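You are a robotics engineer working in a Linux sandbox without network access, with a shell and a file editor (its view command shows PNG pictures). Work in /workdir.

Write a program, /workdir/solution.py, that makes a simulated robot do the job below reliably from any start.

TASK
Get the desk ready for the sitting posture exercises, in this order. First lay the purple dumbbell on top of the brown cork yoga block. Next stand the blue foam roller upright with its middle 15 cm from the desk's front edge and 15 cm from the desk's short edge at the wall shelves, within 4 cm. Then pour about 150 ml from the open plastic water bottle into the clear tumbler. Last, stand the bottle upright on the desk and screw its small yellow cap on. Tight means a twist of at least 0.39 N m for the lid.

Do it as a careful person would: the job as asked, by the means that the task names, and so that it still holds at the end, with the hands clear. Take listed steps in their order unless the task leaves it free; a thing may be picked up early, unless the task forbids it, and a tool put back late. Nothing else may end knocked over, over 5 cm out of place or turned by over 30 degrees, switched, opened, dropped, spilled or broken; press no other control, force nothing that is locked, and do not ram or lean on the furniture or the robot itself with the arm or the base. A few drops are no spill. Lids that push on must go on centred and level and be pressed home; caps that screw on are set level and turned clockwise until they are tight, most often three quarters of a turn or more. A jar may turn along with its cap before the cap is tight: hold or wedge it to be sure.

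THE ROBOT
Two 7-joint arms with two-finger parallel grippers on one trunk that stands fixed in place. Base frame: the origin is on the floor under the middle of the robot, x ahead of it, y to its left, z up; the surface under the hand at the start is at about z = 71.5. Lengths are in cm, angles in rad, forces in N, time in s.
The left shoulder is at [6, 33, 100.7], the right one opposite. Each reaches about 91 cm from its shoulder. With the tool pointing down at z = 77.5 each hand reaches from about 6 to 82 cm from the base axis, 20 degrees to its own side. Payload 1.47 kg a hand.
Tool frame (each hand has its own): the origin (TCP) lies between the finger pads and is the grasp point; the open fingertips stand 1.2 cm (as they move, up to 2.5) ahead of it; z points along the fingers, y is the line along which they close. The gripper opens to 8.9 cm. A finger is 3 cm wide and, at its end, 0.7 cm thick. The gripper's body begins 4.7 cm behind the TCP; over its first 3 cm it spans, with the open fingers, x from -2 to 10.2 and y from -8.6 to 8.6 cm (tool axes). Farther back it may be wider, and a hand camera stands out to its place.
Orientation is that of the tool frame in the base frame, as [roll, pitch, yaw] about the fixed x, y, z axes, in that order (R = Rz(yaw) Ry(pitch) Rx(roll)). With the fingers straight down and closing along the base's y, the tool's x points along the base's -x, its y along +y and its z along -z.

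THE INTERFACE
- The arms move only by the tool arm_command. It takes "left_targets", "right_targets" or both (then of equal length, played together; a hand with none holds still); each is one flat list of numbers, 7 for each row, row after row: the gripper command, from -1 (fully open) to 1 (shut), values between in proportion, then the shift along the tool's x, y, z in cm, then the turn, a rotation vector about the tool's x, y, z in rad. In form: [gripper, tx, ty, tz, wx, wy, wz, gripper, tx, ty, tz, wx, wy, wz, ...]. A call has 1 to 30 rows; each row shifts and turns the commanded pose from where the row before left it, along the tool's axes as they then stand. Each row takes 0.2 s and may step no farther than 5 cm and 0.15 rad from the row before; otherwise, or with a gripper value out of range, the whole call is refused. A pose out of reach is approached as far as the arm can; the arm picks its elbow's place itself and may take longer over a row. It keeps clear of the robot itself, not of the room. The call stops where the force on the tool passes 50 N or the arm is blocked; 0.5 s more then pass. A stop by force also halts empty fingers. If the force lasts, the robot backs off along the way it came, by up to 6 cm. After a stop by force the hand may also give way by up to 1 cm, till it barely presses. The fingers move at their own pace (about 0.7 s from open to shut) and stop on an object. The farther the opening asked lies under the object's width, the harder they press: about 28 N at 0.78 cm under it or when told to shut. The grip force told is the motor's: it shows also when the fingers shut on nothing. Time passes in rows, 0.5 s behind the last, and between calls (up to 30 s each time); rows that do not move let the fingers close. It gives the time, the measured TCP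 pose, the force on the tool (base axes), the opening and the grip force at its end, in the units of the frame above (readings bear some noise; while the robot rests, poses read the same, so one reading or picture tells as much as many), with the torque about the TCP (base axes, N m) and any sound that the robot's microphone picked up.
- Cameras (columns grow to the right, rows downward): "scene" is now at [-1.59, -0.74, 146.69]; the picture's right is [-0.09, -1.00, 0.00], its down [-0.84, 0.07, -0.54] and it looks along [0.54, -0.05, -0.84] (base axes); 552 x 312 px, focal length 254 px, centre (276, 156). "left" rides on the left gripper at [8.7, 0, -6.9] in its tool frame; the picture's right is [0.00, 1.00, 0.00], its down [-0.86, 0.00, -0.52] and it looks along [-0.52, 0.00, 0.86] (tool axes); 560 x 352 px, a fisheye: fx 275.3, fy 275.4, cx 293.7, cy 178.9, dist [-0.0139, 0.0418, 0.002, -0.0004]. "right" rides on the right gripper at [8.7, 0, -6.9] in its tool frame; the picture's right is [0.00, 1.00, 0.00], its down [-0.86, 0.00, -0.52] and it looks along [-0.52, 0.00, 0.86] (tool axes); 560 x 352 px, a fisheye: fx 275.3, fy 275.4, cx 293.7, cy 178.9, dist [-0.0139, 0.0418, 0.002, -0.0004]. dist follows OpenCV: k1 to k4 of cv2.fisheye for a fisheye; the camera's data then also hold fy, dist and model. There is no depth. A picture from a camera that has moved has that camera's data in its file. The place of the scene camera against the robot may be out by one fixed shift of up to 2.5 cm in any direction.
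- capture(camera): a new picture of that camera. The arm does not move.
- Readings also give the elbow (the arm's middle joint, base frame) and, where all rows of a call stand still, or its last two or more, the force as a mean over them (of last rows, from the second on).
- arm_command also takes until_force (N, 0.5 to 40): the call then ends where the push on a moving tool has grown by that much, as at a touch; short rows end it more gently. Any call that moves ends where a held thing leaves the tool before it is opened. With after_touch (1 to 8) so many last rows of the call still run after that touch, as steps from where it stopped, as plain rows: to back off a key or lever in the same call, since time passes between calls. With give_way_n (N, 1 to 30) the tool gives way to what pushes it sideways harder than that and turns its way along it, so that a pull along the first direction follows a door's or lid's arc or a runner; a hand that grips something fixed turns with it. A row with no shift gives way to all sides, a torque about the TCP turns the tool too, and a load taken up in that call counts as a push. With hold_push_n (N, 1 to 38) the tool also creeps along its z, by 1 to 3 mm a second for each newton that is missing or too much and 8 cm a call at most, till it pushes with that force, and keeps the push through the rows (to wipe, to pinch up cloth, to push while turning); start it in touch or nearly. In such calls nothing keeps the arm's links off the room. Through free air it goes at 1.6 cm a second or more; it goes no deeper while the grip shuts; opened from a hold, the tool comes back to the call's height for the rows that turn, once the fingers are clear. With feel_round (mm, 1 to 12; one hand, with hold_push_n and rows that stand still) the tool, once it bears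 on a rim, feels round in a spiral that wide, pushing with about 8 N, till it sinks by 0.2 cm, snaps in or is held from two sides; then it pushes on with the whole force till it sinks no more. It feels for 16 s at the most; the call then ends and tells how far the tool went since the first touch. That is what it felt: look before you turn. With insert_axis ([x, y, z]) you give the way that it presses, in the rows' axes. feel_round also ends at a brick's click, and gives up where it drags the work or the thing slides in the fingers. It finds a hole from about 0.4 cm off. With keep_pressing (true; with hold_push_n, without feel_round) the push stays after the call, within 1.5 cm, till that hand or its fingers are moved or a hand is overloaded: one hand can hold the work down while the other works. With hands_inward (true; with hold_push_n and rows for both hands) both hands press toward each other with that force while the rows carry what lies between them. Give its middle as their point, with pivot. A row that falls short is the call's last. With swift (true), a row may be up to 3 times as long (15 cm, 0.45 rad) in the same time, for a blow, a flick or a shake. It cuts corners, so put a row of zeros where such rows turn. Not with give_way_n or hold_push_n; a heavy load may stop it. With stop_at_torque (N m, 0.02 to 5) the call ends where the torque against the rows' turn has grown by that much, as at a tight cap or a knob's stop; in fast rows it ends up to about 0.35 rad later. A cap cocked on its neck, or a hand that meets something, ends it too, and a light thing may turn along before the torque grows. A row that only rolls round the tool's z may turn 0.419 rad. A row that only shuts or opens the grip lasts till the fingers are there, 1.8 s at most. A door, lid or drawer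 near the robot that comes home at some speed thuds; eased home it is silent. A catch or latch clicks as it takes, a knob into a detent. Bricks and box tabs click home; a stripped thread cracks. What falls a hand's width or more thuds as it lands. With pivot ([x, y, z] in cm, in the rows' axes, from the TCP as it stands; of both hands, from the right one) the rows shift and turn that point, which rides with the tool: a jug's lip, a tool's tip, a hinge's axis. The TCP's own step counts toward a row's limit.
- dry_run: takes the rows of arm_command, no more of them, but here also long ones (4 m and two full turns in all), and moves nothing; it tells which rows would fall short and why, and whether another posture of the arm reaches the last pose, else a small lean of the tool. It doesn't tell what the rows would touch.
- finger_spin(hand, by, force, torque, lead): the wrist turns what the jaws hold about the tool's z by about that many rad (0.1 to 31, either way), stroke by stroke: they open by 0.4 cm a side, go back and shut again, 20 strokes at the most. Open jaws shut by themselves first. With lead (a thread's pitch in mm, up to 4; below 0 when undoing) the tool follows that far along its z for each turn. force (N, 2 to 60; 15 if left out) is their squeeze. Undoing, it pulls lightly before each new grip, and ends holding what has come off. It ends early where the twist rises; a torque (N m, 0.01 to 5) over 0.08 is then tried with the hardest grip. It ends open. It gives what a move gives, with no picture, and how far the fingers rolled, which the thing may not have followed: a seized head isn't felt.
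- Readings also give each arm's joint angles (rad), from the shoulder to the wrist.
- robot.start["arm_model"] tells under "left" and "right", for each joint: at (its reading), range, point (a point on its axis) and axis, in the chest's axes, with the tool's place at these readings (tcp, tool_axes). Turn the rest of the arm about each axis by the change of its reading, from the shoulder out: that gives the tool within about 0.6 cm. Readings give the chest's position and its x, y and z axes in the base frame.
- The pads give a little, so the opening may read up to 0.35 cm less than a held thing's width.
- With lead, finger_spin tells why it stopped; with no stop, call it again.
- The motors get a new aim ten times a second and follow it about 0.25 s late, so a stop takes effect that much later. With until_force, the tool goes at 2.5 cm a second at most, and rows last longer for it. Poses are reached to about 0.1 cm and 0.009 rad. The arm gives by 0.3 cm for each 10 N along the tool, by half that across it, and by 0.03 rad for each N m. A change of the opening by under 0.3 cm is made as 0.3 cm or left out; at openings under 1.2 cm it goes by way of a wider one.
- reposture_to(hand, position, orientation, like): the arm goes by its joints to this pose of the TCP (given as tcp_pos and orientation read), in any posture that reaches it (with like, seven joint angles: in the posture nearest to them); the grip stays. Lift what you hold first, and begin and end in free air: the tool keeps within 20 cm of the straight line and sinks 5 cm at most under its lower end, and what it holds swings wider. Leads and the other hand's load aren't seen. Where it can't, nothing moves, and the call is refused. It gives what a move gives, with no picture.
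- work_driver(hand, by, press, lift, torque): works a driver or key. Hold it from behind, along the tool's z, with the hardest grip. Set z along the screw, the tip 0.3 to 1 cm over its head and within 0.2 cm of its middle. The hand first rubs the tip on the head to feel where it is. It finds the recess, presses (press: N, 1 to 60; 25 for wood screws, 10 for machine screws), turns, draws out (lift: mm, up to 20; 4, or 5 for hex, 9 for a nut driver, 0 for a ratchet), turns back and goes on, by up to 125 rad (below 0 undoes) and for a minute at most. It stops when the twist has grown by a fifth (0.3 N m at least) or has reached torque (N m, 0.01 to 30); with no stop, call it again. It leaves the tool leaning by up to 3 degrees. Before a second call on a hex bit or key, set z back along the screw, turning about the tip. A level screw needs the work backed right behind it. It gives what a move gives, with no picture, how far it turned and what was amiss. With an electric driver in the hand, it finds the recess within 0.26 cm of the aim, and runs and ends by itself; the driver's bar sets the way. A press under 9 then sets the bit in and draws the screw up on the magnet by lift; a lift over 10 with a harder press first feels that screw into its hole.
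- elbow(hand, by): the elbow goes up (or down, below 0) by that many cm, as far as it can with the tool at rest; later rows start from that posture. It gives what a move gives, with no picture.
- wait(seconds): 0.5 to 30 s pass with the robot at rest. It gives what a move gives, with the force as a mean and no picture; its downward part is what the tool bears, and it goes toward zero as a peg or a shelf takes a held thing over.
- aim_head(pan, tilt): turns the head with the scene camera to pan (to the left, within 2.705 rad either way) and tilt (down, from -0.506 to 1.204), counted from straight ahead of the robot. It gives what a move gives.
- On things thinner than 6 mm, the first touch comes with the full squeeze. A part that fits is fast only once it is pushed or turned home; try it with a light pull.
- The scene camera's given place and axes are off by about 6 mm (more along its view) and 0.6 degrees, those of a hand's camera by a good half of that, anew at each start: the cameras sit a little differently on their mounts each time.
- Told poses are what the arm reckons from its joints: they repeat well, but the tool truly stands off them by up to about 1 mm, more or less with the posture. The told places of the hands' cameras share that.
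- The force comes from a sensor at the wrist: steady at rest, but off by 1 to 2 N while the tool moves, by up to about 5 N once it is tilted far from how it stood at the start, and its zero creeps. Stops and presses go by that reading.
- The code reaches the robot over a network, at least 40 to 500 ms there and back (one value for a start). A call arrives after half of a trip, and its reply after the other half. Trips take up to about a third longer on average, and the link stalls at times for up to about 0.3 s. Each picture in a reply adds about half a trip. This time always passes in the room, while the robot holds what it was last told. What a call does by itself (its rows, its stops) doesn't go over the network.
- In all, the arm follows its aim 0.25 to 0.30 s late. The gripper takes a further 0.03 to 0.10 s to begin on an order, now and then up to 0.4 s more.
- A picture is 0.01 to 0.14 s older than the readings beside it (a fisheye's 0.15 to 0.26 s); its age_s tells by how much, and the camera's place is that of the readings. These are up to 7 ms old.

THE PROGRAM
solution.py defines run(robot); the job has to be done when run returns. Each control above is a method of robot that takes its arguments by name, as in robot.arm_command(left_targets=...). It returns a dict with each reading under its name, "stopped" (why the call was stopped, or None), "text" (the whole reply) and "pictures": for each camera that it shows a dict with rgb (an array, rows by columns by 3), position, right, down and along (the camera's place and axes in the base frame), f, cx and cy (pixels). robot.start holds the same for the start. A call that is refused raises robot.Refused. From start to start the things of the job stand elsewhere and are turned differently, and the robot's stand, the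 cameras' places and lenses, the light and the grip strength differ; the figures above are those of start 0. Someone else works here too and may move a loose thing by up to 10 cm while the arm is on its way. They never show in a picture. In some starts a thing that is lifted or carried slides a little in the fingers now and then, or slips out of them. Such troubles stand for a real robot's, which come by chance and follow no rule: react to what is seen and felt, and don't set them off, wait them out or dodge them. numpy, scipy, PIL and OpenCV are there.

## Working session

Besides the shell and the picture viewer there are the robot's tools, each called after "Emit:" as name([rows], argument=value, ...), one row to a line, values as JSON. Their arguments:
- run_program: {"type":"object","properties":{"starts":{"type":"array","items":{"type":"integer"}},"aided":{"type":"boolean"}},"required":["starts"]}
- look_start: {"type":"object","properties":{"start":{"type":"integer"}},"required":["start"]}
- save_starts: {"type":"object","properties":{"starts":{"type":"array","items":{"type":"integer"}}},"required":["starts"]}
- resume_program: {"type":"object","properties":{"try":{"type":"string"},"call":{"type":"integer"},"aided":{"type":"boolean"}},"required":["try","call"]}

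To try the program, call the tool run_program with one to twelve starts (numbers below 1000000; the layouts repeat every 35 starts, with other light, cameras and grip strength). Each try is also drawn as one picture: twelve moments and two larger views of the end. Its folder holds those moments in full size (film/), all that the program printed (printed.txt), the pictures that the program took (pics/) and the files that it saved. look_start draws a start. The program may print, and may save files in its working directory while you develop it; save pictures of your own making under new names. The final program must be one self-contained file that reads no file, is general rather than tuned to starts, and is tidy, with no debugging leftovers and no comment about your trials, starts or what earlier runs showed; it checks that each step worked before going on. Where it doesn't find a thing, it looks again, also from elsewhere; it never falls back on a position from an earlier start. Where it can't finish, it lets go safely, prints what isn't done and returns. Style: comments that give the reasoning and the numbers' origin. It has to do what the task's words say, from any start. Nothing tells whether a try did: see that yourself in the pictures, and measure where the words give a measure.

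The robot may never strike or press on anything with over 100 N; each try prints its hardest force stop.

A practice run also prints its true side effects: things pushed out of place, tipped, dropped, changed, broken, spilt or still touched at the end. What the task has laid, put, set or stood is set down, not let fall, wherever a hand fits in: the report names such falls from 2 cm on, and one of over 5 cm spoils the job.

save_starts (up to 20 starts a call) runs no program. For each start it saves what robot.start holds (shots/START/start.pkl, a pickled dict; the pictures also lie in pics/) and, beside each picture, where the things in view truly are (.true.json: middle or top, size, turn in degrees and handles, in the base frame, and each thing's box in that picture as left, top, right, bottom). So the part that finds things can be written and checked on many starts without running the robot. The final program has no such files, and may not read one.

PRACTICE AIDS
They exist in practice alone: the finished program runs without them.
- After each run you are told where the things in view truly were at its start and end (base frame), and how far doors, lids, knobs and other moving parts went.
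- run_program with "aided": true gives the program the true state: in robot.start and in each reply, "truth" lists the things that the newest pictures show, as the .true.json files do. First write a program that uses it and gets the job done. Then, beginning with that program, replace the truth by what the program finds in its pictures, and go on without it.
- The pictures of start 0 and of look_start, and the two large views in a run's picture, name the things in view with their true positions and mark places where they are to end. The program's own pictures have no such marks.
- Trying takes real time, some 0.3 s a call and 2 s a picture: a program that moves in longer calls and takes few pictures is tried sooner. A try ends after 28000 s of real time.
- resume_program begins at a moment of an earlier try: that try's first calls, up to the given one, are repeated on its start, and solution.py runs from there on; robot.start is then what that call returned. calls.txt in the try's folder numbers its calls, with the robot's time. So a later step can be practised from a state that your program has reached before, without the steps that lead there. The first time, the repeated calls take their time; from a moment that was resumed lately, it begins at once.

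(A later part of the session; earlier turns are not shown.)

View /workdir/runs/008_start16/film.png

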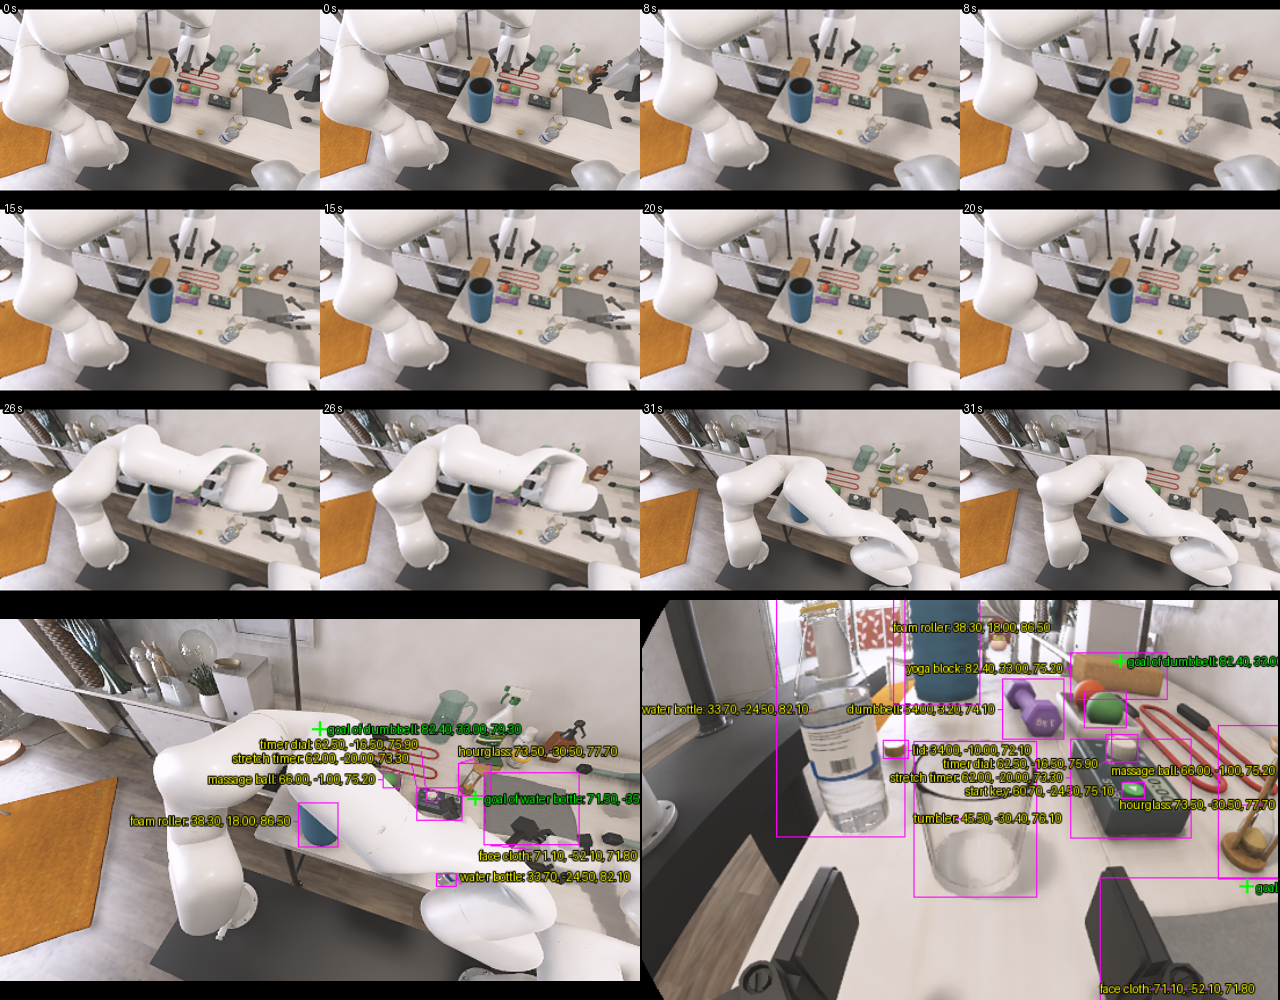

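```bash
cd /workdir && ls -la . src dev runs | head -100 && wc -l src/*.py && cat src/00_head.py src/10_geometry.py src/20_arm.py
```

```text
.:
total 40
drwxr-xr-x  9 agent agent 4096 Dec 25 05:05 .
drwxr-xr-x 22 root  root  4096 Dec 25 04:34 ..
drwxr-xr-x  3 agent agent 4096 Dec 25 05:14 dev
drwxr-xr-x  2 agent agent 4096 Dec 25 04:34 pics
drwxr-xr-x  9 agent agent 4096 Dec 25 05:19 runs
drwxr-xr-x 37 agent agent 4096 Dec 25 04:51 shots
-rw-r--r--  1 agent agent  804 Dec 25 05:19 solution.py
drwxr-xr-x  2 agent agent 4096 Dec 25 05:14 src
drwxr-xr-x  3 agent agent 4096 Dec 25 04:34 start0
drwxr-xr-x  2 agent agent 4096 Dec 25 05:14 tmp

dev:
total 88
drwxr-xr-x 3 agent agent  4096 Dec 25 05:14 .
drwxr-xr-x 9 agent agent  4096 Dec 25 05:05 ..
drwxr-xr-x 2 agent agent  4096 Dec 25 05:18 __pycache__
-rw-r--r-- 1 agent agent  2058 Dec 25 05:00 armview.py
-rw-r--r-- 1 agent agent  3325 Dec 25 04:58 base.py
-rw-r--r-- 1 agent agent   268 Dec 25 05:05 build.py
-rw-r--r-- 1 agent agent  1478 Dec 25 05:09 dbg.py
-rw-r--r-- 1 agent agent  3611 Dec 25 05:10 exp_pour.py
-rw-r--r-- 1 agent agent 32214 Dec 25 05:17 job.py
-rw-r--r-- 1 agent agent   874 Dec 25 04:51 mont.py
-rw-r--r-- 1 agent agent   824 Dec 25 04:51 summ.py
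-rw-r--r-- 1 agent agent  1967 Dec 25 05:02 t1.py
-rw-r--r-- 1 agent agent   749 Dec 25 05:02 t2.py
-rw-r--r-- 1 agent agent   694 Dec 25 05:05 t3.py
-rw-r--r-- 1 agent agent  1373 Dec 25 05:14 t4.py

runs:
total 36
drwxr-xr-x 9 agent agent 4096 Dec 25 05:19 .
drwxr-xr-x 9 agent agent 4096 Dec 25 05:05 ..
drwxr-xr-x 3 agent agent 4096 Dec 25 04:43 002_start1
drwxr-xr-x 4 agent agent 4096 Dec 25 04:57 004_start0
drwxr-xr-x 4 agent agent 4096 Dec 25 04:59 005_start0
drwxr-xr-x 4 agent agent 4096 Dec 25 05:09 006_start31
drwxr-xr-x 4 agent agent 4096 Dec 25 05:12 007_start31
drwxr-xr-x 4 agent agent 4096 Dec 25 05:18 008_start16
drwxr-xr-x 3 agent agent 4096 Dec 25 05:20 009_start16

src:
total 56
drwxr-xr-x 2 agent agent  4096 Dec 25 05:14 .
drwxr-xr-x 9 agent agent  4096 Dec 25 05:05 ..
-rw-r--r-- 1 agent agent   771 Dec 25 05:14 00_head.py
-rw-r--r-- 1 agent agent  2394 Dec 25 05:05 10_geometry.py
-rw-r--r-- 1 agent agent  8993 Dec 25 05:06 20_arm.py
-rw-r--r-- 1 agent agent  4243 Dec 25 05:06 30_plan.py
-rw-r--r-- 1 agent agent  3618 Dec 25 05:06 40_rig.py
-rw-r--r-- 1 agent agent  1741 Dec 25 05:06 50_view.py
-rw-r--r-- 1 agent agent 10442 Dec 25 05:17 60_room.py
   19 src/00_head.py
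   77 src/10_geometry.py
  186 src/20_arm.py
   82 src/30_plan.py
   81 src/40_rig.py
   36 src/50_view.py
  201 src/60_room.py
  682 total
import cv2
import numpy as np
from scipy import ndimage, optimize
from scipy.spatial.transform import Rotation

# Given with the robot (cm).
DESK_Z = 71.5
FULL_OPENING = 8.9
CAMERA_IN_TOOL = np.array([8.7, 0.0, -6.9])
CAMERA_LEAN = 0.543          # the hand camera looks this far (rad) toward the fingers' line

# Sizes of the things (cm), measured in the hand cameras' pictures.
BELL_LENGTH, BELL_HEAD_LENGTH, BELL_FLATS, BELL_HANDLE = 16.8, 3.6, 5.2, 2.9
BLOCK_SIZE = np.array([22.8, 12.0, 7.5])
ROLLER_RADIUS, ROLLER_BORE, ROLLER_HEIGHT = 6.9, 5.2, 30.0
BOTTLE_RADIUS, BOTTLE_HEIGHT, BOTTLE_LIP = 3.2, 21.3, 1.25
COLLAR_RADIUS, COLLAR_HEIGHT = 1.55, 19.8      # the yellow ring under the thread
GLASS_RADIUS, GLASS_HEIGHT = 3.95, 9.2
CAP_RADIUS, CAP_HEIGHT = 1.6, 1.3
# ----------------------------------------------------------------------------
# Geometry helpers. All of them work on single values and on stacks.
# ----------------------------------------------------------------------------

UP = np.array([0.0, 0.0, 1.0])


class Trouble(Exception):
    """A step cannot go on; the message says why."""


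def norm(v):
    return np.linalg.norm(v, axis=-1)


def unit(v):
    v = np.asarray(v, float)
    return v / np.maximum(norm(v), 1e-12)[..., None]


def point(xy, z):
    xy = np.asarray(xy, float)[..., :2]
    shape = np.broadcast_shapes(xy.shape[:-1], np.shape(z))
    return np.concatenate([np.broadcast_to(xy, shape + (2,)),
                           np.broadcast_to(z, shape)[..., None]], -1)


def heading(angle):
    """Level unit vector at that angle from the base's x."""
    return np.stack([np.cos(angle), np.sin(angle), np.zeros_like(angle, float)], -1)


def wrap(angle, period=2 * np.pi):
    return (angle + period / 2) % period - period / 2


def turn(vector):
    """Rotation matrix of a rotation vector."""
    vector = np.asarray(vector, float)
    flat = Rotation.from_rotvec(vector.reshape(-1, 3).copy())
    return flat.as_matrix().reshape(vector.shape + (3,))


def turn_about(axis, angle):
    return turn(np.asarray(axis, float) * np.asarray(angle, float)[..., None])


def turn_between(a, b):
    """Rotation vector, in base axes, that takes orientation a to b."""
    m = b @ np.swapaxes(a, -1, -2)
    skew = np.stack([m[..., 2, 1] - m[..., 1, 2], m[..., 0, 2] - m[..., 2, 0],
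                     m[..., 1, 0] - m[..., 0, 1]], -1)
    angle = np.arctan2(norm(skew), np.trace(m, axis1=-2, axis2=-1) - 1)
    return unit(skew + 1e-12 * UP) * angle[..., None]


def apply(matrix, vector):
    return (matrix @ np.asarray(vector, float)[..., None])[..., 0]


def tool_frame(z, x):
    """Orientation with the fingers along z and the camera's side toward x."""
    z, x = np.broadcast_arrays(unit(z), np.asarray(x, float))
    x = unit(x - z * np.sum(x * z, -1, keepdims=True))
    return np.stack([x, np.cross(z, x), z], -1)


def fingers_down(angle):
    return tool_frame(-UP, heading(angle))


def chain_of_balls(a, b, radius_a, radius_b, count):
    return np.linspace([*a, radius_a], [*b, radius_b], count)


def ring(centre, radius, count=48):
    return centre + radius * heading(np.arange(count) * 2 * np.pi / count)
# ----------------------------------------------------------------------------
# The arms' kinematics and shape. The controller does not know the room, so
# every motion is played through on this model first.
# ----------------------------------------------------------------------------

# Balls (x, y, z, radius) that cover the right arm, link by link, from the
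# shoulder with all joints at zero (stretched upward); the left arm is its
# mirror image. Fitted to the arms' outlines in the cameras' pictures.
LINK_BALLS = [
    chain_of_balls((0, 0, -22), (0, 0, 0), 5.2, 5.5, 4),
    np.array([(0, 9, 0, 5.2), (0, 9, 10, 5.2), (0, 1, 12, 5.2), (0, 0, 21, 4.8)]),
    np.array([(0, 1, 27, 5.5), (5.2, 0, 29.3, 5.5)]),
    np.vstack([chain_of_balls((5.2, -8, 29.3), (-1.5, -8, 38), 4.5, 4.5, 3),
               chain_of_balls((-2.5, -1, 37), (-2.5, 0, 49), 5.0, 4.5, 4)]),
    chain_of_balls((-2.5, -1, 52), (-2.5, -7, 63.5), 4.4, 4.0, 4),
    np.array([(-2.5, 0.5, 63.5, 4.7), (-6.3, 0, 64.5, 4.7), (-10.1, 0, 64, 4.6),
              (-10.1, 0, 68, 4.4), (-10.1, 0, 72, 4.0)]),
]
LINK_SLACK = 1.2     # error of these balls and of the foreseen elbow, cm
HAND_SLACK = 0.4     # the hand's place is known much better


def tip_reach(opening):
    """Fingertips ahead of the TCP: 1.2 cm open, 2.5 cm shut, on an arc between."""
    return 2.5 - 1.3 * (opening / FULL_OPENING) ** 2.6


def hand_balls(opening):
    """Balls in tool axes: the gripper's body with its camera, and its fingers."""
    body = [(8.7, 0, -7, 2.3), (5.5, 0, -10, 1.8), (-4, 0, -10.5, 2.4), (0, 0, -6.7, 2.2)]
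    fingers = []
    for side in (-1, 1):
        half, tip = side * opening / 2, tip_reach(opening)
        body += [(0, side * 1.5, -13.5, 3.9), (0, side * 2.2, -10, 3.5), (0, side * 2.5, -6.7, 2.2),
                 (0, half + side * 2.6, tip - 7.6, 1.8)]
        fingers += [(0, half + side * 1.2, tip - 4.6, 1.6), (0, half + side * 0.3, tip - 2.3, 1.4),
                    (0.9, half + side * 0.3, tip - 0.6, 0.7), (-0.9, half + side * 0.3, tip - 0.6, 0.7)]
    return np.array(body), np.array(fingers)


class Arm:
    def __init__(self, name, start):
        self.name = name
        self.side = 1 if name == "left" else -1
        model = start["arm_model"][name]
        chest, axes = np.array(start["chest position"]), np.array(start["chest axes"])
        self.low, self.high = np.array(model["range"]).T
        self.points = np.array(model["point"]) @ axes + chest
        self.axes = unit(np.array(model["axis"]) @ axes)
        # Turn the told model back to where all joints read zero.
        r, t = self.links(-np.array([model["at"]]))
        self.points, self.axes = apply(r[0], self.points) + t[0], apply(r[0], self.axes)
        self.tcp = r[0, 6] @ (np.array(model["tcp"]) @ axes + chest) + t[0, 6]
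        tool = np.array(model["tool_axes"]) @ axes
        self.tool = r[0, 6] @ tool_frame(tool[2], tool[0])
        self.shoulder = self.points[0]
        balls = np.vstack(LINK_BALLS)
        self.ball_link = np.repeat(np.arange(6), [len(b) for b in LINK_BALLS])
        self.ball_centre = self.shoulder + balls[:, :3] * [1, -self.side, 1]
        self.ball_radius = balls[:, 3] + LINK_SLACK

    def links(self, q):
        """Rotation and shift of each link for the postures q (n by 7)."""
        r, t = np.empty((len(q), 7, 3, 3)), np.empty((len(q), 7, 3))
        so_far, shift = np.eye(3), np.zeros(3)
        for i in range(7):
            k = np.cross(np.eye(3), self.axes[i])
            angle = q[:, i, None, None]
            own = np.eye(3) + np.sin(angle) * k + (1 - np.cos(angle)) * (k @ k)
            shift = shift + apply(so_far, self.points[i] - own @ self.points[i])
            so_far = so_far @ own
            r[:, i], t[:, i] = so_far, shift
        return r, t

    def pose(self, q):
        r, t = self.links(q)
        return r[:, 6] @ self.tcp + t[:, 6], r[:, 6] @ self.tool

    def follow(self, q, place, frame, rounds=2):
        """Least joint motion toward the poses, which is how the controller
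        picks the elbow. Also gives the miss, with 1 rad counted as 30 cm."""
        for done in range(rounds + 1):
            r, t = self.links(q)
            tcp = r[:, 6] @ self.tcp + t[:, 6]
            miss = np.hstack([place - tcp, 30 * turn_between(r[:, 6] @ self.tool, frame)])
            if done == rounds:
                return q, norm(miss)
            axes, pivots = apply(r, self.axes), apply(r, self.points) + t
            jt = np.concatenate([np.cross(axes, tcp[:, None] - pivots), 30 * axes], -1)
            step = apply(jt, np.linalg.solve(np.swapaxes(jt, 1, 2) @ jt + 0.3 * np.eye(6),
                                             miss[..., None])[..., 0])
            step /= np.maximum(1, np.abs(step).max(1, keepdims=True) / 0.5)
            q = np.clip(q + step, self.low + 0.08, self.high - 0.08)

    def postures(self, place, frame, rng):
        """One posture for each pose, from a random swivel of elbow and wrist."""
        n = len(place)
        wrist = place - 24.7 * frame[:, :, 2] - self.shoulder
        swivel = rng.uniform(-1.3, 1.3, n)
        q = np.zeros((n, 7))
        q[:, 0] = -self.side * np.arctan2(wrist[:, 1], wrist[:, 0]) - swivel
        q[:, 1] = np.clip(norm(wrist) / 45 - 0.4, 0.3, 1.3) * rng.choice([-1, 1], n)
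        q[:, 2] = swivel
        q[:, 3] = np.clip(3.3 - norm(wrist) / 28, 0.6, 2.7)
        q[:, 4] = rng.uniform(-2.8, 2.8, n)
        q[:, 5] = rng.uniform(0.0, 1.8, n)
        q[:, 6] = rng.uniform(-2.5, 2.5, n)
        q, miss = self.follow(q, place, frame, 20)
        return q, miss < 0.1

    def spare(self, q):
        """How far each posture is from the nearest joint limit."""
        return np.minimum(q - self.low, self.high - q).min(1)

    def balls(self, q, opening, load=None):
        """Centres (n by m by 3), radii and kinds of the balls round arm, hand and load."""
        r, t = self.links(q)
        body, fingers = hand_balls(opening)
        hand = np.vstack([body, fingers])
        kinds = ([BASE if link < 2 else LINK for link in self.ball_link]
                 + [BODY] * len(body) + [FINGER] * len(fingers))
        radii = np.concatenate([self.ball_radius, hand[:, 3] + HAND_SLACK])
        in_tool = np.broadcast_to(hand[:, :3], (len(q), len(hand), 3))
        if load is not None:
            load = np.broadcast_to(load, (len(q),) + load.shape[-2:])
            in_tool = np.concatenate([in_tool, load[..., :3]], 1)
            radii = np.concatenate([radii, load[0, :, 3] + HAND_SLACK])
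            kinds += [LOAD] * load.shape[1]
        tcp, frame = r[:, 6] @ self.tcp + t[:, 6], r[:, 6] @ self.tool
        centres = np.concatenate([apply(r[:, self.ball_link], self.ball_centre) + t[:, self.ball_link],
                                  tcp[:, None] + in_tool @ np.swapaxes(frame, 1, 2)], 1)
        return centres.astype(np.float32), radii.astype(np.float32), np.array(kinds)


BASE, LINK, BODY, FINGER, LOAD = range(5)


class Post:
    """An upright cylinder that stands on the floor."""

    def __init__(self, xy, radius, top):
        self.x, self.y, self.radius, self.top = float(xy[0]), float(xy[1]), radius, top

    def distance(self, p):
        out = np.hypot(p[..., 0] - self.x, p[..., 1] - self.y) - self.radius
        return outside_distance(out, p[..., 2] - self.top)


class Box:
    def __init__(self, centre, size, yaw=0.0):
        self.centre, self.half = np.float32(centre), np.float32(size) / 2
        self.frame = np.float32(turn(UP * yaw))

    @classmethod
    def spanning(cls, low, high):
        return cls((np.array(low) + high) / 2, np.array(high) - low)

    def distance(self, p):
        out = np.abs((p - self.centre) @ self.frame) - self.half
        return outside_distance(outside_distance(out[..., 0], out[..., 1]), out[..., 2])


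class Balls:
    def __init__(self, centres, radii):
        self.centres, self.radii = centres, radii

    def distance(self, p):
        square = (p * p).sum(-1)[..., None] - 2 * p @ self.centres.T + (self.centres ** 2).sum(-1)
        return (np.sqrt(np.maximum(square, 0)) - self.radii).min(-1)


def outside_distance(a, b):
    return np.hypot(np.maximum(a, 0), np.maximum(b, 0)) + np.minimum(np.maximum(a, b), 0)


def clearance(arm, q, opening, obstacles, load=None, touch=()):
    """Least gap for each posture. Fingers and load may meet what touch names."""
    centres, radii, kinds = arm.balls(q, opening, load)
    least = np.full(len(q), 99.0)
    for name, obstacle in obstacles.items():
        use = (kinds != BASE) & ((kinds < FINGER) | (name not in touch))
        least = np.minimum(least, (obstacle.distance(centres[:, use]) - radii[use]).min(1))
    # The hand against its own arm's base and upper arm.
    near, far = kinds == BASE, (kinds >= BODY) | (np.arange(len(kinds)) >= np.sum(arm.ball_link < 4))
    own = norm(centres[:, near, None] - centres[:, None, far]) - radii[near, None] - radii[far]
    return np.minimum(least, own.min((1, 2)) + 1.0)
```

```bash
cd /workdir && cat src/30_plan.py src/40_rig.py src/50_view.py
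```

```text
# ----------------------------------------------------------------------------
# Rehearsing motions on the model.
# ----------------------------------------------------------------------------

ROOMY = 2.5          # more clearance than this earns nothing more, cm


class Rehearsal:
    """Plays straight tool moves for many alternatives at once. Each keeps its
    least clearance; one that is out of reach or runs into something drops out."""

    def __init__(self, arm, q, obstacles, alive=None):
        self.arm, self.obstacles = arm, obstacles
        self.first, self.q = q.copy(), q.copy()
        self.alive = np.ones(len(q), bool) if alive is None else alive.copy()
        self.gap = np.full(len(q), ROOMY)
        self.spare = np.full(len(q), 0.4)
        self.travel = np.zeros(len(q))

    def move(self, place, frame, opening, load=None, touch=(), bear=-1.0):
        n = len(self.q)
        place, frame = np.broadcast_to(place, (n, 3)), np.broadcast_to(frame, (n, 3, 3))
        live = np.flatnonzero(self.alive)
        if not len(live):
            return self
        from_place, from_frame = np.zeros((n, 3)), np.tile(np.eye(3), (n, 1, 1))
        from_place[live], from_frame[live] = self.arm.pose(self.q[live])
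        shift, spin = place - from_place, turn_between(from_frame, frame)
        steps = int(max(norm(shift[live]).max() / 3.5, norm(spin[live]).max() / 0.17)) + 1
        for share in np.arange(1, steps + 1) / steps:
            q, miss = self.arm.follow(self.q[live], from_place[live] + share * shift[live],
                                      turn(share * spin[live]) @ from_frame[live])
            own_load = load if load is None or load.ndim == 2 else load[live]
            gap = clearance(self.arm, q, opening, self.obstacles, own_load, touch)
            stride = np.abs(q - self.q[live]).max(1)
            self.q[live] = q
            self.travel[live] += stride
            self.gap[live] = np.minimum(self.gap[live], gap)
            self.spare[live] = np.minimum(self.spare[live], self.arm.spare(q))
            # A long stride of a joint for a short step of the tool means a singular posture.
            self.alive[live] = (miss < 0.08) & (gap > bear) & (stride < 0.5) & (self.spare[live] > 0.1)
            live = np.flatnonzero(self.alive)
            if not len(live):
                break
        return self

    def best(self, cost=0.0):
        """Index of the best alternative, or None. Touching counts most, then a
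        joint near its limit, then the caller's own cost."""
        if not self.alive.any():
            return None
        self.total = (cost + 2.0 * (ROOMY - self.gap) + 20 * np.maximum(0.3 - self.gap, 0)
                      + 12 * (0.4 - self.spare) + 0.25 * self.travel)
        return int(np.argmin(np.where(self.alive, self.total, np.inf)))


def joint_route(arm, start, goal, opening, obstacles, rng):
    """Postures from start to goal between which the joints may go straight."""
    ends = clearance(arm, np.array([start, goal]), opening, obstacles)

    def least_gap(a, b):
        shares = np.linspace(0, 1, int(np.abs(b - a).max() / 0.1) + 3)[:, None, None]
        q = a + shares * (b - a)
        gap = clearance(arm, q.reshape(-1, 7), opening, obstacles).reshape(len(shares), -1)
        # Close to its ends the route cannot have more room than they have.
        wanted = np.minimum(ROOMY, np.minimum(ends[0] - 0.3 + 6 * np.abs(q - start).max(-1),
                                              ends[1] - 0.3 + 6 * np.abs(q - goal).max(-1)))
        return (gap - wanted).min(0)

    if least_gap(start[None], goal[None])[0] >= 0:
        return [goal]
    for spread in (0.25, 0.4, 0.6, 0.8, 1.0, 1.2):
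        via = start + rng.uniform(0.1, 0.9, (120, 1)) * (goal - start) + rng.normal(0, spread, (120, 7))
        via = np.clip(via, arm.low + 0.15, arm.high - 0.15)
        via = via[clearance(arm, via, opening, obstacles) > ROOMY]
        if len(via):
            via = via[least_gap(np.tile(start, (len(via), 1)), via) >= 0]
        if len(via):
            via = via[least_gap(via, np.tile(goal, (len(via), 1))) >= 0]
        if len(via):
            return [via[np.argmin(norm(via - start) + norm(via - goal))], goal]
    return None
# ----------------------------------------------------------------------------
# The robot's controls, in base-frame terms.
# ----------------------------------------------------------------------------


class Rig:
    def __init__(self, robot):
        self.robot, self.now = robot, robot.start
        self.arms = {hand: Arm(hand, robot.start) for hand in ("left", "right")}
        self.asked = {hand: self.width(hand) for hand in self.arms}

    def pose(self, hand):
        return (np.array(self.now[hand + "_tcp_pos"]),
                Rotation.from_euler("xyz", self.now[hand + "_orientation"]).as_matrix())

    def joints(self, hand):
        return np.array(self.now[hand + "_joint angles"])

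    def width(self, hand):
        return self.now[hand + "_gripper_width"]

    def force(self, hand):
        return np.array(self.now.get(hand + "_mean force", self.now[hand + "_force"]))

    def send(self, hand, rows, **options):
        """Plays rows of (shift, turn); gives why they stopped early, or None."""
        grip = float(np.clip(1 - 2 * self.asked[hand] / FULL_OPENING, -1, 1))
        for i in range(0, len(rows), 30):
            flat = [float(x) for row in rows[i:i + 30] for x in (grip, *row)]
            self.now = self.robot.arm_command(**{hand + "_targets": flat}, **options)
            if self.now["stopped"]:
                return self.now["stopped"]
        return None

    def glide(self, hand, poses, step=3.5, spin=0.12, ease=True, **options):
        """Straight moves through the poses, in one call as far as it can."""
        place, frame = self.pose(hand)
        rows = []
        for to_place, to_frame in poses:
            shift, swing = to_place - place, turn_between(frame, to_frame)
            n = max(1, int(np.ceil(max(norm(shift) / step, norm(swing) / spin))))
            # Half-length rows at both ends keep the jerk on a held thing small.
            shares = np.ones(n) if not ease or n < 2 else np.r_[0.5, np.ones(n - 1), 0.5]
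            for share in shares / n:
                rows.append((*(frame.T @ shift * share), *(frame.T @ swing * share)))
                frame = turn(swing * share) @ frame
            place, frame = to_place, to_frame
        return self.send(hand, rows, **options)

    def move(self, hand, place, frame=None, **options):
        frame = self.pose(hand)[1] if frame is None else frame
        return self.glide(hand, [(np.asarray(place, float), frame)], **options)

    def shift(self, hand, by, **options):
        return self.move(hand, self.pose(hand)[0] + by, **options)

    def grip(self, hand, opening):
        self.asked[hand] = opening
        self.send(hand, [np.zeros(6)])
        return self.width(hand)

    def rest(self, seconds):
        self.now = self.robot.wait(seconds=seconds)

    def swing(self, hand, route):
        """Joint moves, in pieces so short that they keep to the rehearsed line."""
        arm, q = self.arms[hand], self.joints(hand)
        for goal in route:
            pieces = int(np.ceil(np.abs(goal - q).max() / 0.9))
            for like in np.linspace(q, goal, pieces + 1)[1:]:
                place, frame = arm.pose(like[None])
                self.now = self.robot.reposture_to(
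                    hand=hand, position=place[0].tolist(), like=like.tolist(),
                    orientation=Rotation.from_matrix(frame[0]).as_euler("xyz").tolist())
                if self.now["stopped"]:
                    return self.now["stopped"]
            q = goal
        return None

    def look(self, camera):
        return View(self.robot.capture(camera=camera)["pictures"][camera])
# ----------------------------------------------------------------------------
# Pictures.
# ----------------------------------------------------------------------------


class View:
    def __init__(self, picture):
        self.rgb = np.ascontiguousarray(picture["rgb"])
        self.position = np.array(picture["position"], float)
        self.axes = np.array([picture["right"], picture["down"], picture["along"]], float)
        self.focal = np.array([picture["f"], picture.get("fy", picture["f"])])
        self.centre = np.array([picture["cx"], picture["cy"]])
        self.fisheye = picture["dist"] if picture.get("model") == "fisheye" else None

    def bend(self, angle):
        k, square = self.fisheye, angle * angle
        return angle * (1 + square * (k[0] + square * (k[1] + square * (k[2] + square * k[3]))))

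    def pixel(self, p):
        local = (np.asarray(p, float) - self.position) @ self.axes.T
        if self.fisheye is None:
            return local[..., :2] / np.maximum(local[..., 2:], 1e-3) * self.focal + self.centre
        angle = np.arctan2(norm(local[..., :2]), local[..., 2])
        return unit(local[..., :2]) * self.bend(angle)[..., None] * self.focal + self.centre

    def ray(self, pixel):
        flat = (np.asarray(pixel, float) - self.centre) / self.focal
        if self.fisheye is None:
            return unit(point(flat, 1.0)) @ self.axes
        table = np.linspace(0, 1.6, 800)
        angle = np.interp(norm(flat), self.bend(table), table)
        return point(unit(flat) * np.sin(angle)[..., None], np.cos(angle)) @ self.axes

    def on_level(self, pixel, z):
        ray = self.ray(pixel)
        return self.position + ray * ((z - self.position[2]) / np.minimum(ray[..., 2:], -1e-3))
```

```bash
cd /workdir && cat src/60_room.py; cat runs/008_start16/solution.py
```

```text
# ----------------------------------------------------------------------------
# What stands where, and the plans that depend on it.
# ----------------------------------------------------------------------------


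class Room:
    """The latest sighting of each thing: x, y and, where it matters, its turn."""

    def __init__(self):
        self.corner = None       # the desk's front edge (x) and its edge at the shelves (y)
        self.at = {}
        self.bell_z = DESK_Z     # what the dumbbell lies on

    def obstacles(self, without=()):
        front, left = self.corner

        def zone(behind_front, right_of_left, top, to_right=400):
            return Box.spanning((front + behind_front, left - to_right, 0),
                                (front + 200, left - right_of_left, DESK_Z + top))

        # The rear of the desk carries other equipment in rising rows; it and the
        # shelves are kept clear as whole zones, measured from the desk's corner.
        found = {
            "desk": zone(0, 0, 0, 150),
            "low row": zone(28, 24, 7),
            "middle row": zone(40, 65, 13),
            "back row": zone(59, 48, 32),
            "pedal exerciser": zone(28, 110, 32),
            "shelves": Box.spanning((front + 45, left + 7, 0), (300, 300, 300)),
            "wall cupboard": Box.spanning((front + 38, left - 5, DESK_Z + 59), (300, 300, 300)),
            "robot's deck": Box.spanning((-20, -50, 0), (16, 50, 74.5)),
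            "head": Post((-7, 0), 7, 165),
        }
        for name, at in self.at.items():
            if name == "dumbbell":
                found[name] = Box(point(at, self.bell_z + BELL_FLATS / 2), (BELL_LENGTH, 5.9, BELL_FLATS), at[2])
            elif name == "block":
                found[name] = Box(point(at, DESK_Z + BLOCK_SIZE[2] / 2), BLOCK_SIZE, at[2])
            else:
                radius, height = {"roller": (ROLLER_RADIUS, ROLLER_HEIGHT), "cap": (CAP_RADIUS, CAP_HEIGHT),
                                  "bottle": (BOTTLE_RADIUS, BOTTLE_HEIGHT),
                                  "tumbler": (GLASS_RADIUS, GLASS_HEIGHT)}[name]
                found[name] = Post(at, radius, DESK_Z + height)
        return {name: thing for name, thing in found.items() if name not in without}


def pick(choices, i):
    return {name: values[i] for name, values in choices.items()}


def in_tool(balls, place, frame):
    """Balls given in the base frame (m by 4), as seen from each of the tool poses."""
    centres = (balls[:, :3] - place[..., None, :]) @ frame
    return np.concatenate([centres, np.broadcast_to(balls[:, 3:], centres.shape[:-1] + (1,))], -1)


# ---- Dumbbell ---------------------------------------------------------------

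BELL_OPENING = 5.0       # 1 cm to spare on each side of the handle
BELL_LIFT = 11.0         # clears the block (7.5) and the desk's low row (7)


def bell_balls(at):
    along, centre = heading(at[2]), point(at, DESK_Z + BELL_FLATS / 2)
    return np.array([(*(centre + s * along), r) for s, r in ((-6.4, 3.0), (-2, 1.6), (2, 1.6), (6.4, 3.0))])


def bell_grasp(c, xy, yaw, floor):
    """Fingers across the middle of the handle, leaning by roll and pitch, as
    deep as they can go with their lowest corner 0.3 cm over the floor."""
    along = heading(yaw + c["flip"])
    frame = turn_about(along, c["roll"]) @ turn_about(np.cross(UP, along), c["pitch"]) @ tool_frame(-UP, along)
    sink = np.abs(frame[..., 2, :])
    lowest = sink @ (1.5, BELL_OPENING / 2 + 0.7, tip_reach(BELL_HANDLE))
    back = np.maximum(lowest + 0.3 - BELL_FLATS / 2, 0.3) / sink[..., 2]
    return point(xy, floor + BELL_FLATS / 2) - back[..., None] * frame[..., 2], frame


def bell_poses(c, at, goal, floor):
    """Tool poses for taking the dumbbell from at to goal, where floor bears it."""
    place, frame = bell_grasp(c, at, at[2], DESK_Z)
    swing = wrap(goal[2] + c["skew"] - at[2], np.pi) + c["extra"]
    laid, laid_frame = bell_grasp(c, goal, at[2] + swing, floor)
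    up = place + UP * BELL_LIFT - frame[..., 2] * [1, 1, 0] * BELL_LIFT
    over = point(laid, place[..., 2] + BELL_LIFT)
    return {"hover": (place - 5 * frame[..., 2] + (up - place) * 1.1, frame),
            "near": (place - 5 * frame[..., 2], frame), "grasp": (place, frame), "up": (up, frame),
            "via": ((up + over) / 2 + c["detour"], turn_about(UP, swing / 2) @ frame),
            "over": (over, laid_frame), "laid": (laid, laid_frame),
            "off": (laid - 8 * laid_frame[..., 2], laid_frame)}


def rehearse_bell(play, c, room, goal, floor, others):
    poses = bell_poses(c, room.at["dumbbell"], goal, floor)
    load = in_tool(bell_balls(room.at["dumbbell"]), *poses["grasp"])
    play.obstacles = {**room.obstacles(), **others}
    play.move(*poses["hover"], BELL_OPENING).move(*poses["near"], BELL_OPENING, touch=("dumbbell", "low row"))
    play.obstacles.pop("dumbbell")
    low = ("desk", "low row", "cap")
    play.move(*poses["grasp"], BELL_OPENING, touch=low).move(*poses["up"], BELL_HANDLE, load, low + ("block",))
    play.move(*poses["via"], BELL_HANDLE, load).move(*poses["over"], BELL_HANDLE, load)
    play.move(*poses["laid"], BELL_OPENING, load, ("block", "desk")).move(*poses["off"], BELL_OPENING, touch=("block", "desk"))
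    return play


def plan_bell(arm, room, goal, floor, others, rng, n=3000):
    c = {"flip": rng.choice([0, np.pi], n), "roll": rng.uniform(-0.5, 0.5, n) * rng.random(n) ** 0.3,
         "pitch": rng.uniform(-0.55, 0.55, n) * rng.random(n) ** 0.5, "skew": rng.uniform(-0.3, 0.3, n) * rng.random(n),
         "extra": rng.choice([0, 0, np.pi, -np.pi], n),
         "detour": rng.uniform((-5, -20, 0), (25, 10, 30), (n, 3)) * np.c_[np.ones((n, 2)), rng.random(n) ** 3]}
    q, ok = arm.postures(*bell_poses(c, room.at["dumbbell"], goal, floor)["hover"], rng)
    play = rehearse_bell(Rehearsal(arm, q, {}, ok), c, room, goal, floor, others)
    i = play.best(8 * c["roll"] ** 2 + 6 * c["pitch"] ** 2 + 15 * c["skew"] ** 2
                  + 0.15 * c["detour"][:, 2] + 0.02 * norm(c["detour"]))
    return None if i is None else {**pick(c, i), "q": q[i], "cost": play.total[i], "gap": play.gap[i],
                                   "spare": play.spare[i], "alive": play.alive.sum()}


# ---- Bottle -----------------------------------------------------------------

HOLD_HEIGHT = 9.0        # pads well inside the straight part (to 12.5), near the water's middle
BOTTLE_LIFT = 3.0
STEEPEST = np.radians(96)
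BOTTLE_SHAPE = np.array([(2.6, 3.3), (6, 3.3), (9, 3.3), (12, 3.3), (15, 2.7), (17.5, 1.9), (20, 1.7)])


def bottle_balls(at):
    return np.array([(at[0], at[1], DESK_Z + z, r) for z, r in BOTTLE_SHAPE])


def bottle_grasp(c, at):
    frame = tool_frame(heading(c["approach"]) - UP * np.asarray(c["pitch"])[..., None], UP)
    place = np.broadcast_to(point(at, DESK_Z + HOLD_HEIGHT), frame.shape[:-1])
    near = place - 9 * heading(c["approach"]) + UP * 3
    return {"hover": (near + UP * 19, frame), "near": (near, frame), "grasp": (place, frame)}


def pour_pose(c, glass, tilt, mouth=(BOTTLE_HEIGHT - HOLD_HEIGHT, 0, 0)):
    """Tool pose that tilts the bottle toward the tumbler. The lip is over the
    tumbler from 40 degrees on, before even a full bottle runs, and as low as
    the bottle's foot over the desk and its neck over the rim allow."""
    toward, upright = heading(c["toward"]), bottle_grasp(c, (0, 0))["grasp"][1]
    lean = turn_about(np.cross(UP, toward), np.full(np.shape(c["toward"]), tilt))
    height = max(BOTTLE_HEIGHT * np.cos(tilt) + 2.0 * np.sin(tilt) + np.interp(tilt, (0, 0.9), (BOTTLE_LIFT, 1.8)),
                 GLASS_HEIGHT + np.interp(tilt, (1.0, 1.5), (3.6, 2.2)))
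    lip = point(glass, DESK_Z + height) - toward * np.interp(tilt, (0, 0.7), (10.5, 1.2))
    spun = turn_about(UP, c["spin"])
    level = tool_frame(heading(c["approach"]), UP)
    return lip - apply(lean, BOTTLE_LIP * toward + apply(spun @ level, mouth)), lean @ spun @ upright


def carry_poses(c, at, glass):
    place, frame = bottle_grasp(c, at)["grasp"]
    beside = pour_pose(c, glass, 0.0)
    up = place + UP * BOTTLE_LIFT
    return [(up, frame), ((up + beside[0]) / 2 + c["detour"], turn_about(UP, c["spin"] / 2) @ frame), beside]


def rehearse_bottle_grasp(play, c, room, others):
    poses = bottle_grasp(c, room.at["bottle"])
    play.obstacles = {**room.obstacles(), **others}
    play.move(*poses["near"], FULL_OPENING)
    play.obstacles.pop("bottle")
    return play.move(*poses["grasp"], FULL_OPENING)


def rehearse_pour(play, c, room, others):
    bottle, glass = room.at["bottle"], room.at["tumbler"]
    load = in_tool(bottle_balls(bottle), *bottle_grasp(c, bottle)["grasp"])
    play.obstacles = {**room.obstacles(("bottle",)), **others}
    for pose in carry_poses(c, bottle, glass):
        play.move(*pose, 2 * BOTTLE_RADIUS, load, ("desk", "cap"))
    for tilt in np.linspace(0, STEEPEST, 7)[1:]:
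        play.move(*pour_pose(c, glass, tilt), 2 * BOTTLE_RADIUS, load[..., :4, :], ("desk", "cap"))
    return play


def plan_pour(arm, room, others, rng, n=12000):
    bottle, glass = room.at["bottle"], room.at["tumbler"]
    away = np.arctan2(*(bottle[:2] - arm.shoulder[:2])[::-1])
    c = {"approach": away + rng.uniform(-1.7, 1.7, n), "pitch": rng.uniform(0, 0.2, n),
         "spin": rng.normal(0, 0.6, n), "detour": rng.normal(0, 5, (n, 3)) * [1, 1, 0]}
    # Sideways as a person pours, or any way between that and straight ahead.
    c["toward"] = c["approach"] + c["spin"] + rng.uniform(-2.0, 2.0, n)
    q, ok = arm.postures(*bottle_grasp(c, bottle)["hover"], rng)
    play = rehearse_bottle_grasp(Rehearsal(arm, q, {}, ok), c, room, others)
    rehearse_pour(play, c, room, others)
    # Tilting about the closing line would leave the weight to the pads' friction alone.
    ahead = np.cos(c["toward"] - c["approach"] - c["spin"])
    i = play.best(1.5 * ahead ** 2 + 0.05 * norm(c["detour"]))
    return None if i is None else {**pick(c, i), "q": q[i], "cost": play.total[i], "gap": play.gap[i],
                                   "spare": play.spare[i], "alive": play.alive.sum(), "ahead": ahead[i]}


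# ---- Viewpoints -------------------------------------------------------------


def camera_pose(eye, target, top):
    """Tool pose that puts the hand camera at eye, looking at target, with top up in the picture."""
    frame = tool_frame(target - eye, top) @ turn((0, CAMERA_LEAN, 0))
    return eye - apply(frame, CAMERA_IN_TOOL), frame
import sys,pickle; sys.path.insert(0,'/workdir/dev')
from job import *; from dbg import *; from t4 import room_of
def run(robot):
    g=Rig(robot); rng=np.random.default_rng(0); room=room_of(16)
    h='left'; arm=g.arms[h]; T=room.at['tumbler']; B=room.at['bottle']
    g.shift('left',UP*5); g.move('right',[35,-45,115])
    def oth(hh,qs=None):
        cen,rad,_=g.arms[hh].balls(np.array([g.joints(hh)]) if qs is None else qs,8.9); return {'other':Balls(cen.reshape(-1,3),np.tile(rad,len(cen)))}
    c=plan_pour(arm,room,{},rng); print(c)
    one={k:np.array([v]) for k,v in c.items()}
    play=rehearse_bottle_grasp(Rehearsal(arm,one['q'],{}),one,room,{}); qs=[c['q'],play.q[0].copy()]
    for p in carry_poses(one,B,T)+[pour_pose(one,T,t) for t in np.linspace(0,1.6,5)]: qs.append(play.move(*p,6.4,bear=-9).q[0].copy())
    la=g.arms['right']; m=3000
    ob2={**room.obstacles(),**oth(h,np.array(qs)),'b':Post(T,6,96)}
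    a=rng.uniform(-np.pi,np.pi,m); el=np.radians(rng.uniform(25,40,m)); dist=rng.uniform(22,34,m)
    tg=point(T,DESK_Z+6); eye=tg+(heading(a)*np.cos(el)[:,None]+UP*np.sin(el)[:,None])*dist[:,None]
    Pw,Fw=camera_pose(eye,tg,UP)
    q,ok=la.postures(Pw+UP*15,Fw,rng); w=Rehearsal(la,q,ob2,ok).move(Pw,Fw,8.9); j=w.best(2*np.abs(a*0+1-np.cos(a-c['toward']))+dist*0.2); print('watch',w.alive.sum(),a[j],el[j],dist[j],w.gap[j])
    route=joint_route(la,g.joints('right'),w.first[j],8.9,{**room.obstacles(),**oth(h)},rng); print(route,g.swing('right',route)); g.move('right',Pw[j],Fw[j]); g.look('right')
    route=joint_route(arm,g.joints(h),c['q'],8.9,{**room.obstacles(),**oth('right')},rng); print(route, g.swing(h,route), g.joints(h),g.now['clock'])
    G=bottle_grasp(c,B); g.look(h)
    print(g.move(h,*G['near'])); g.look(h); g.look('scene')
    def weigh(tag,s=2):
        g.rest(s); print(tag,g.now['clock'],g.force(h),g.now[h+'_wrist_torque'],g.width(h),g.now[h+'_grasp_force'],g.joints(h)); return g.force(h)[2]
    print(g.move(h,*G['grasp'],step=2)); weigh('open'); g.look(h)
    C=carry_poses(c,B,T)
    for k in range(3):
        print(g.grip(h,0)); print(g.move(h,*C[0],step=1))
        if weigh('lifted')<-2: break
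        g.grip(h,8.9); g.move(h,*G['grasp'])
    g.look(h)
    po=lambda th: pour_pose(c,T,np.radians(th))
    print(g.glide(h,C[1:],step=2)); weigh('beside')
    print(g.glide(h,[po(t) for t in (15,30,45)],step=1.5,spin=0.06)); weigh(45)
    for th in [55,60,64,68,71,74,77,80,83]:
        print(g.move(h,*po(th),step=1.5,spin=0.03)); g.look('right'); weigh(th,1); weigh(th,1);print([ (k,v) for k,v in g.now.items() if 'sound' in k or 'mic' in k])
        g.look('right')
    g.look('scene');g.look(h)
    g.glide(h,[po(t) for t in (70,55,45)],step=1.5,spin=0.06); weigh(45)
    g.glide(h,[po(t) for t in (30,15,0)],step=1.5,spin=0.06)
    weigh('beside'); g.look('right'); g.glide(h,C[1::-1],step=2); weigh('lifted'); g.look(h)
    g.shift(h,-UP*2.5);print(g.shift(h,-UP*1,until_force=2,step=0.2)); g.grip(h,8.9); weigh('open'); g.move(h,*G['near']);g.look(h);g.move(h,*G['hover'])
    g.look('right'); print(g.now['text'])
```

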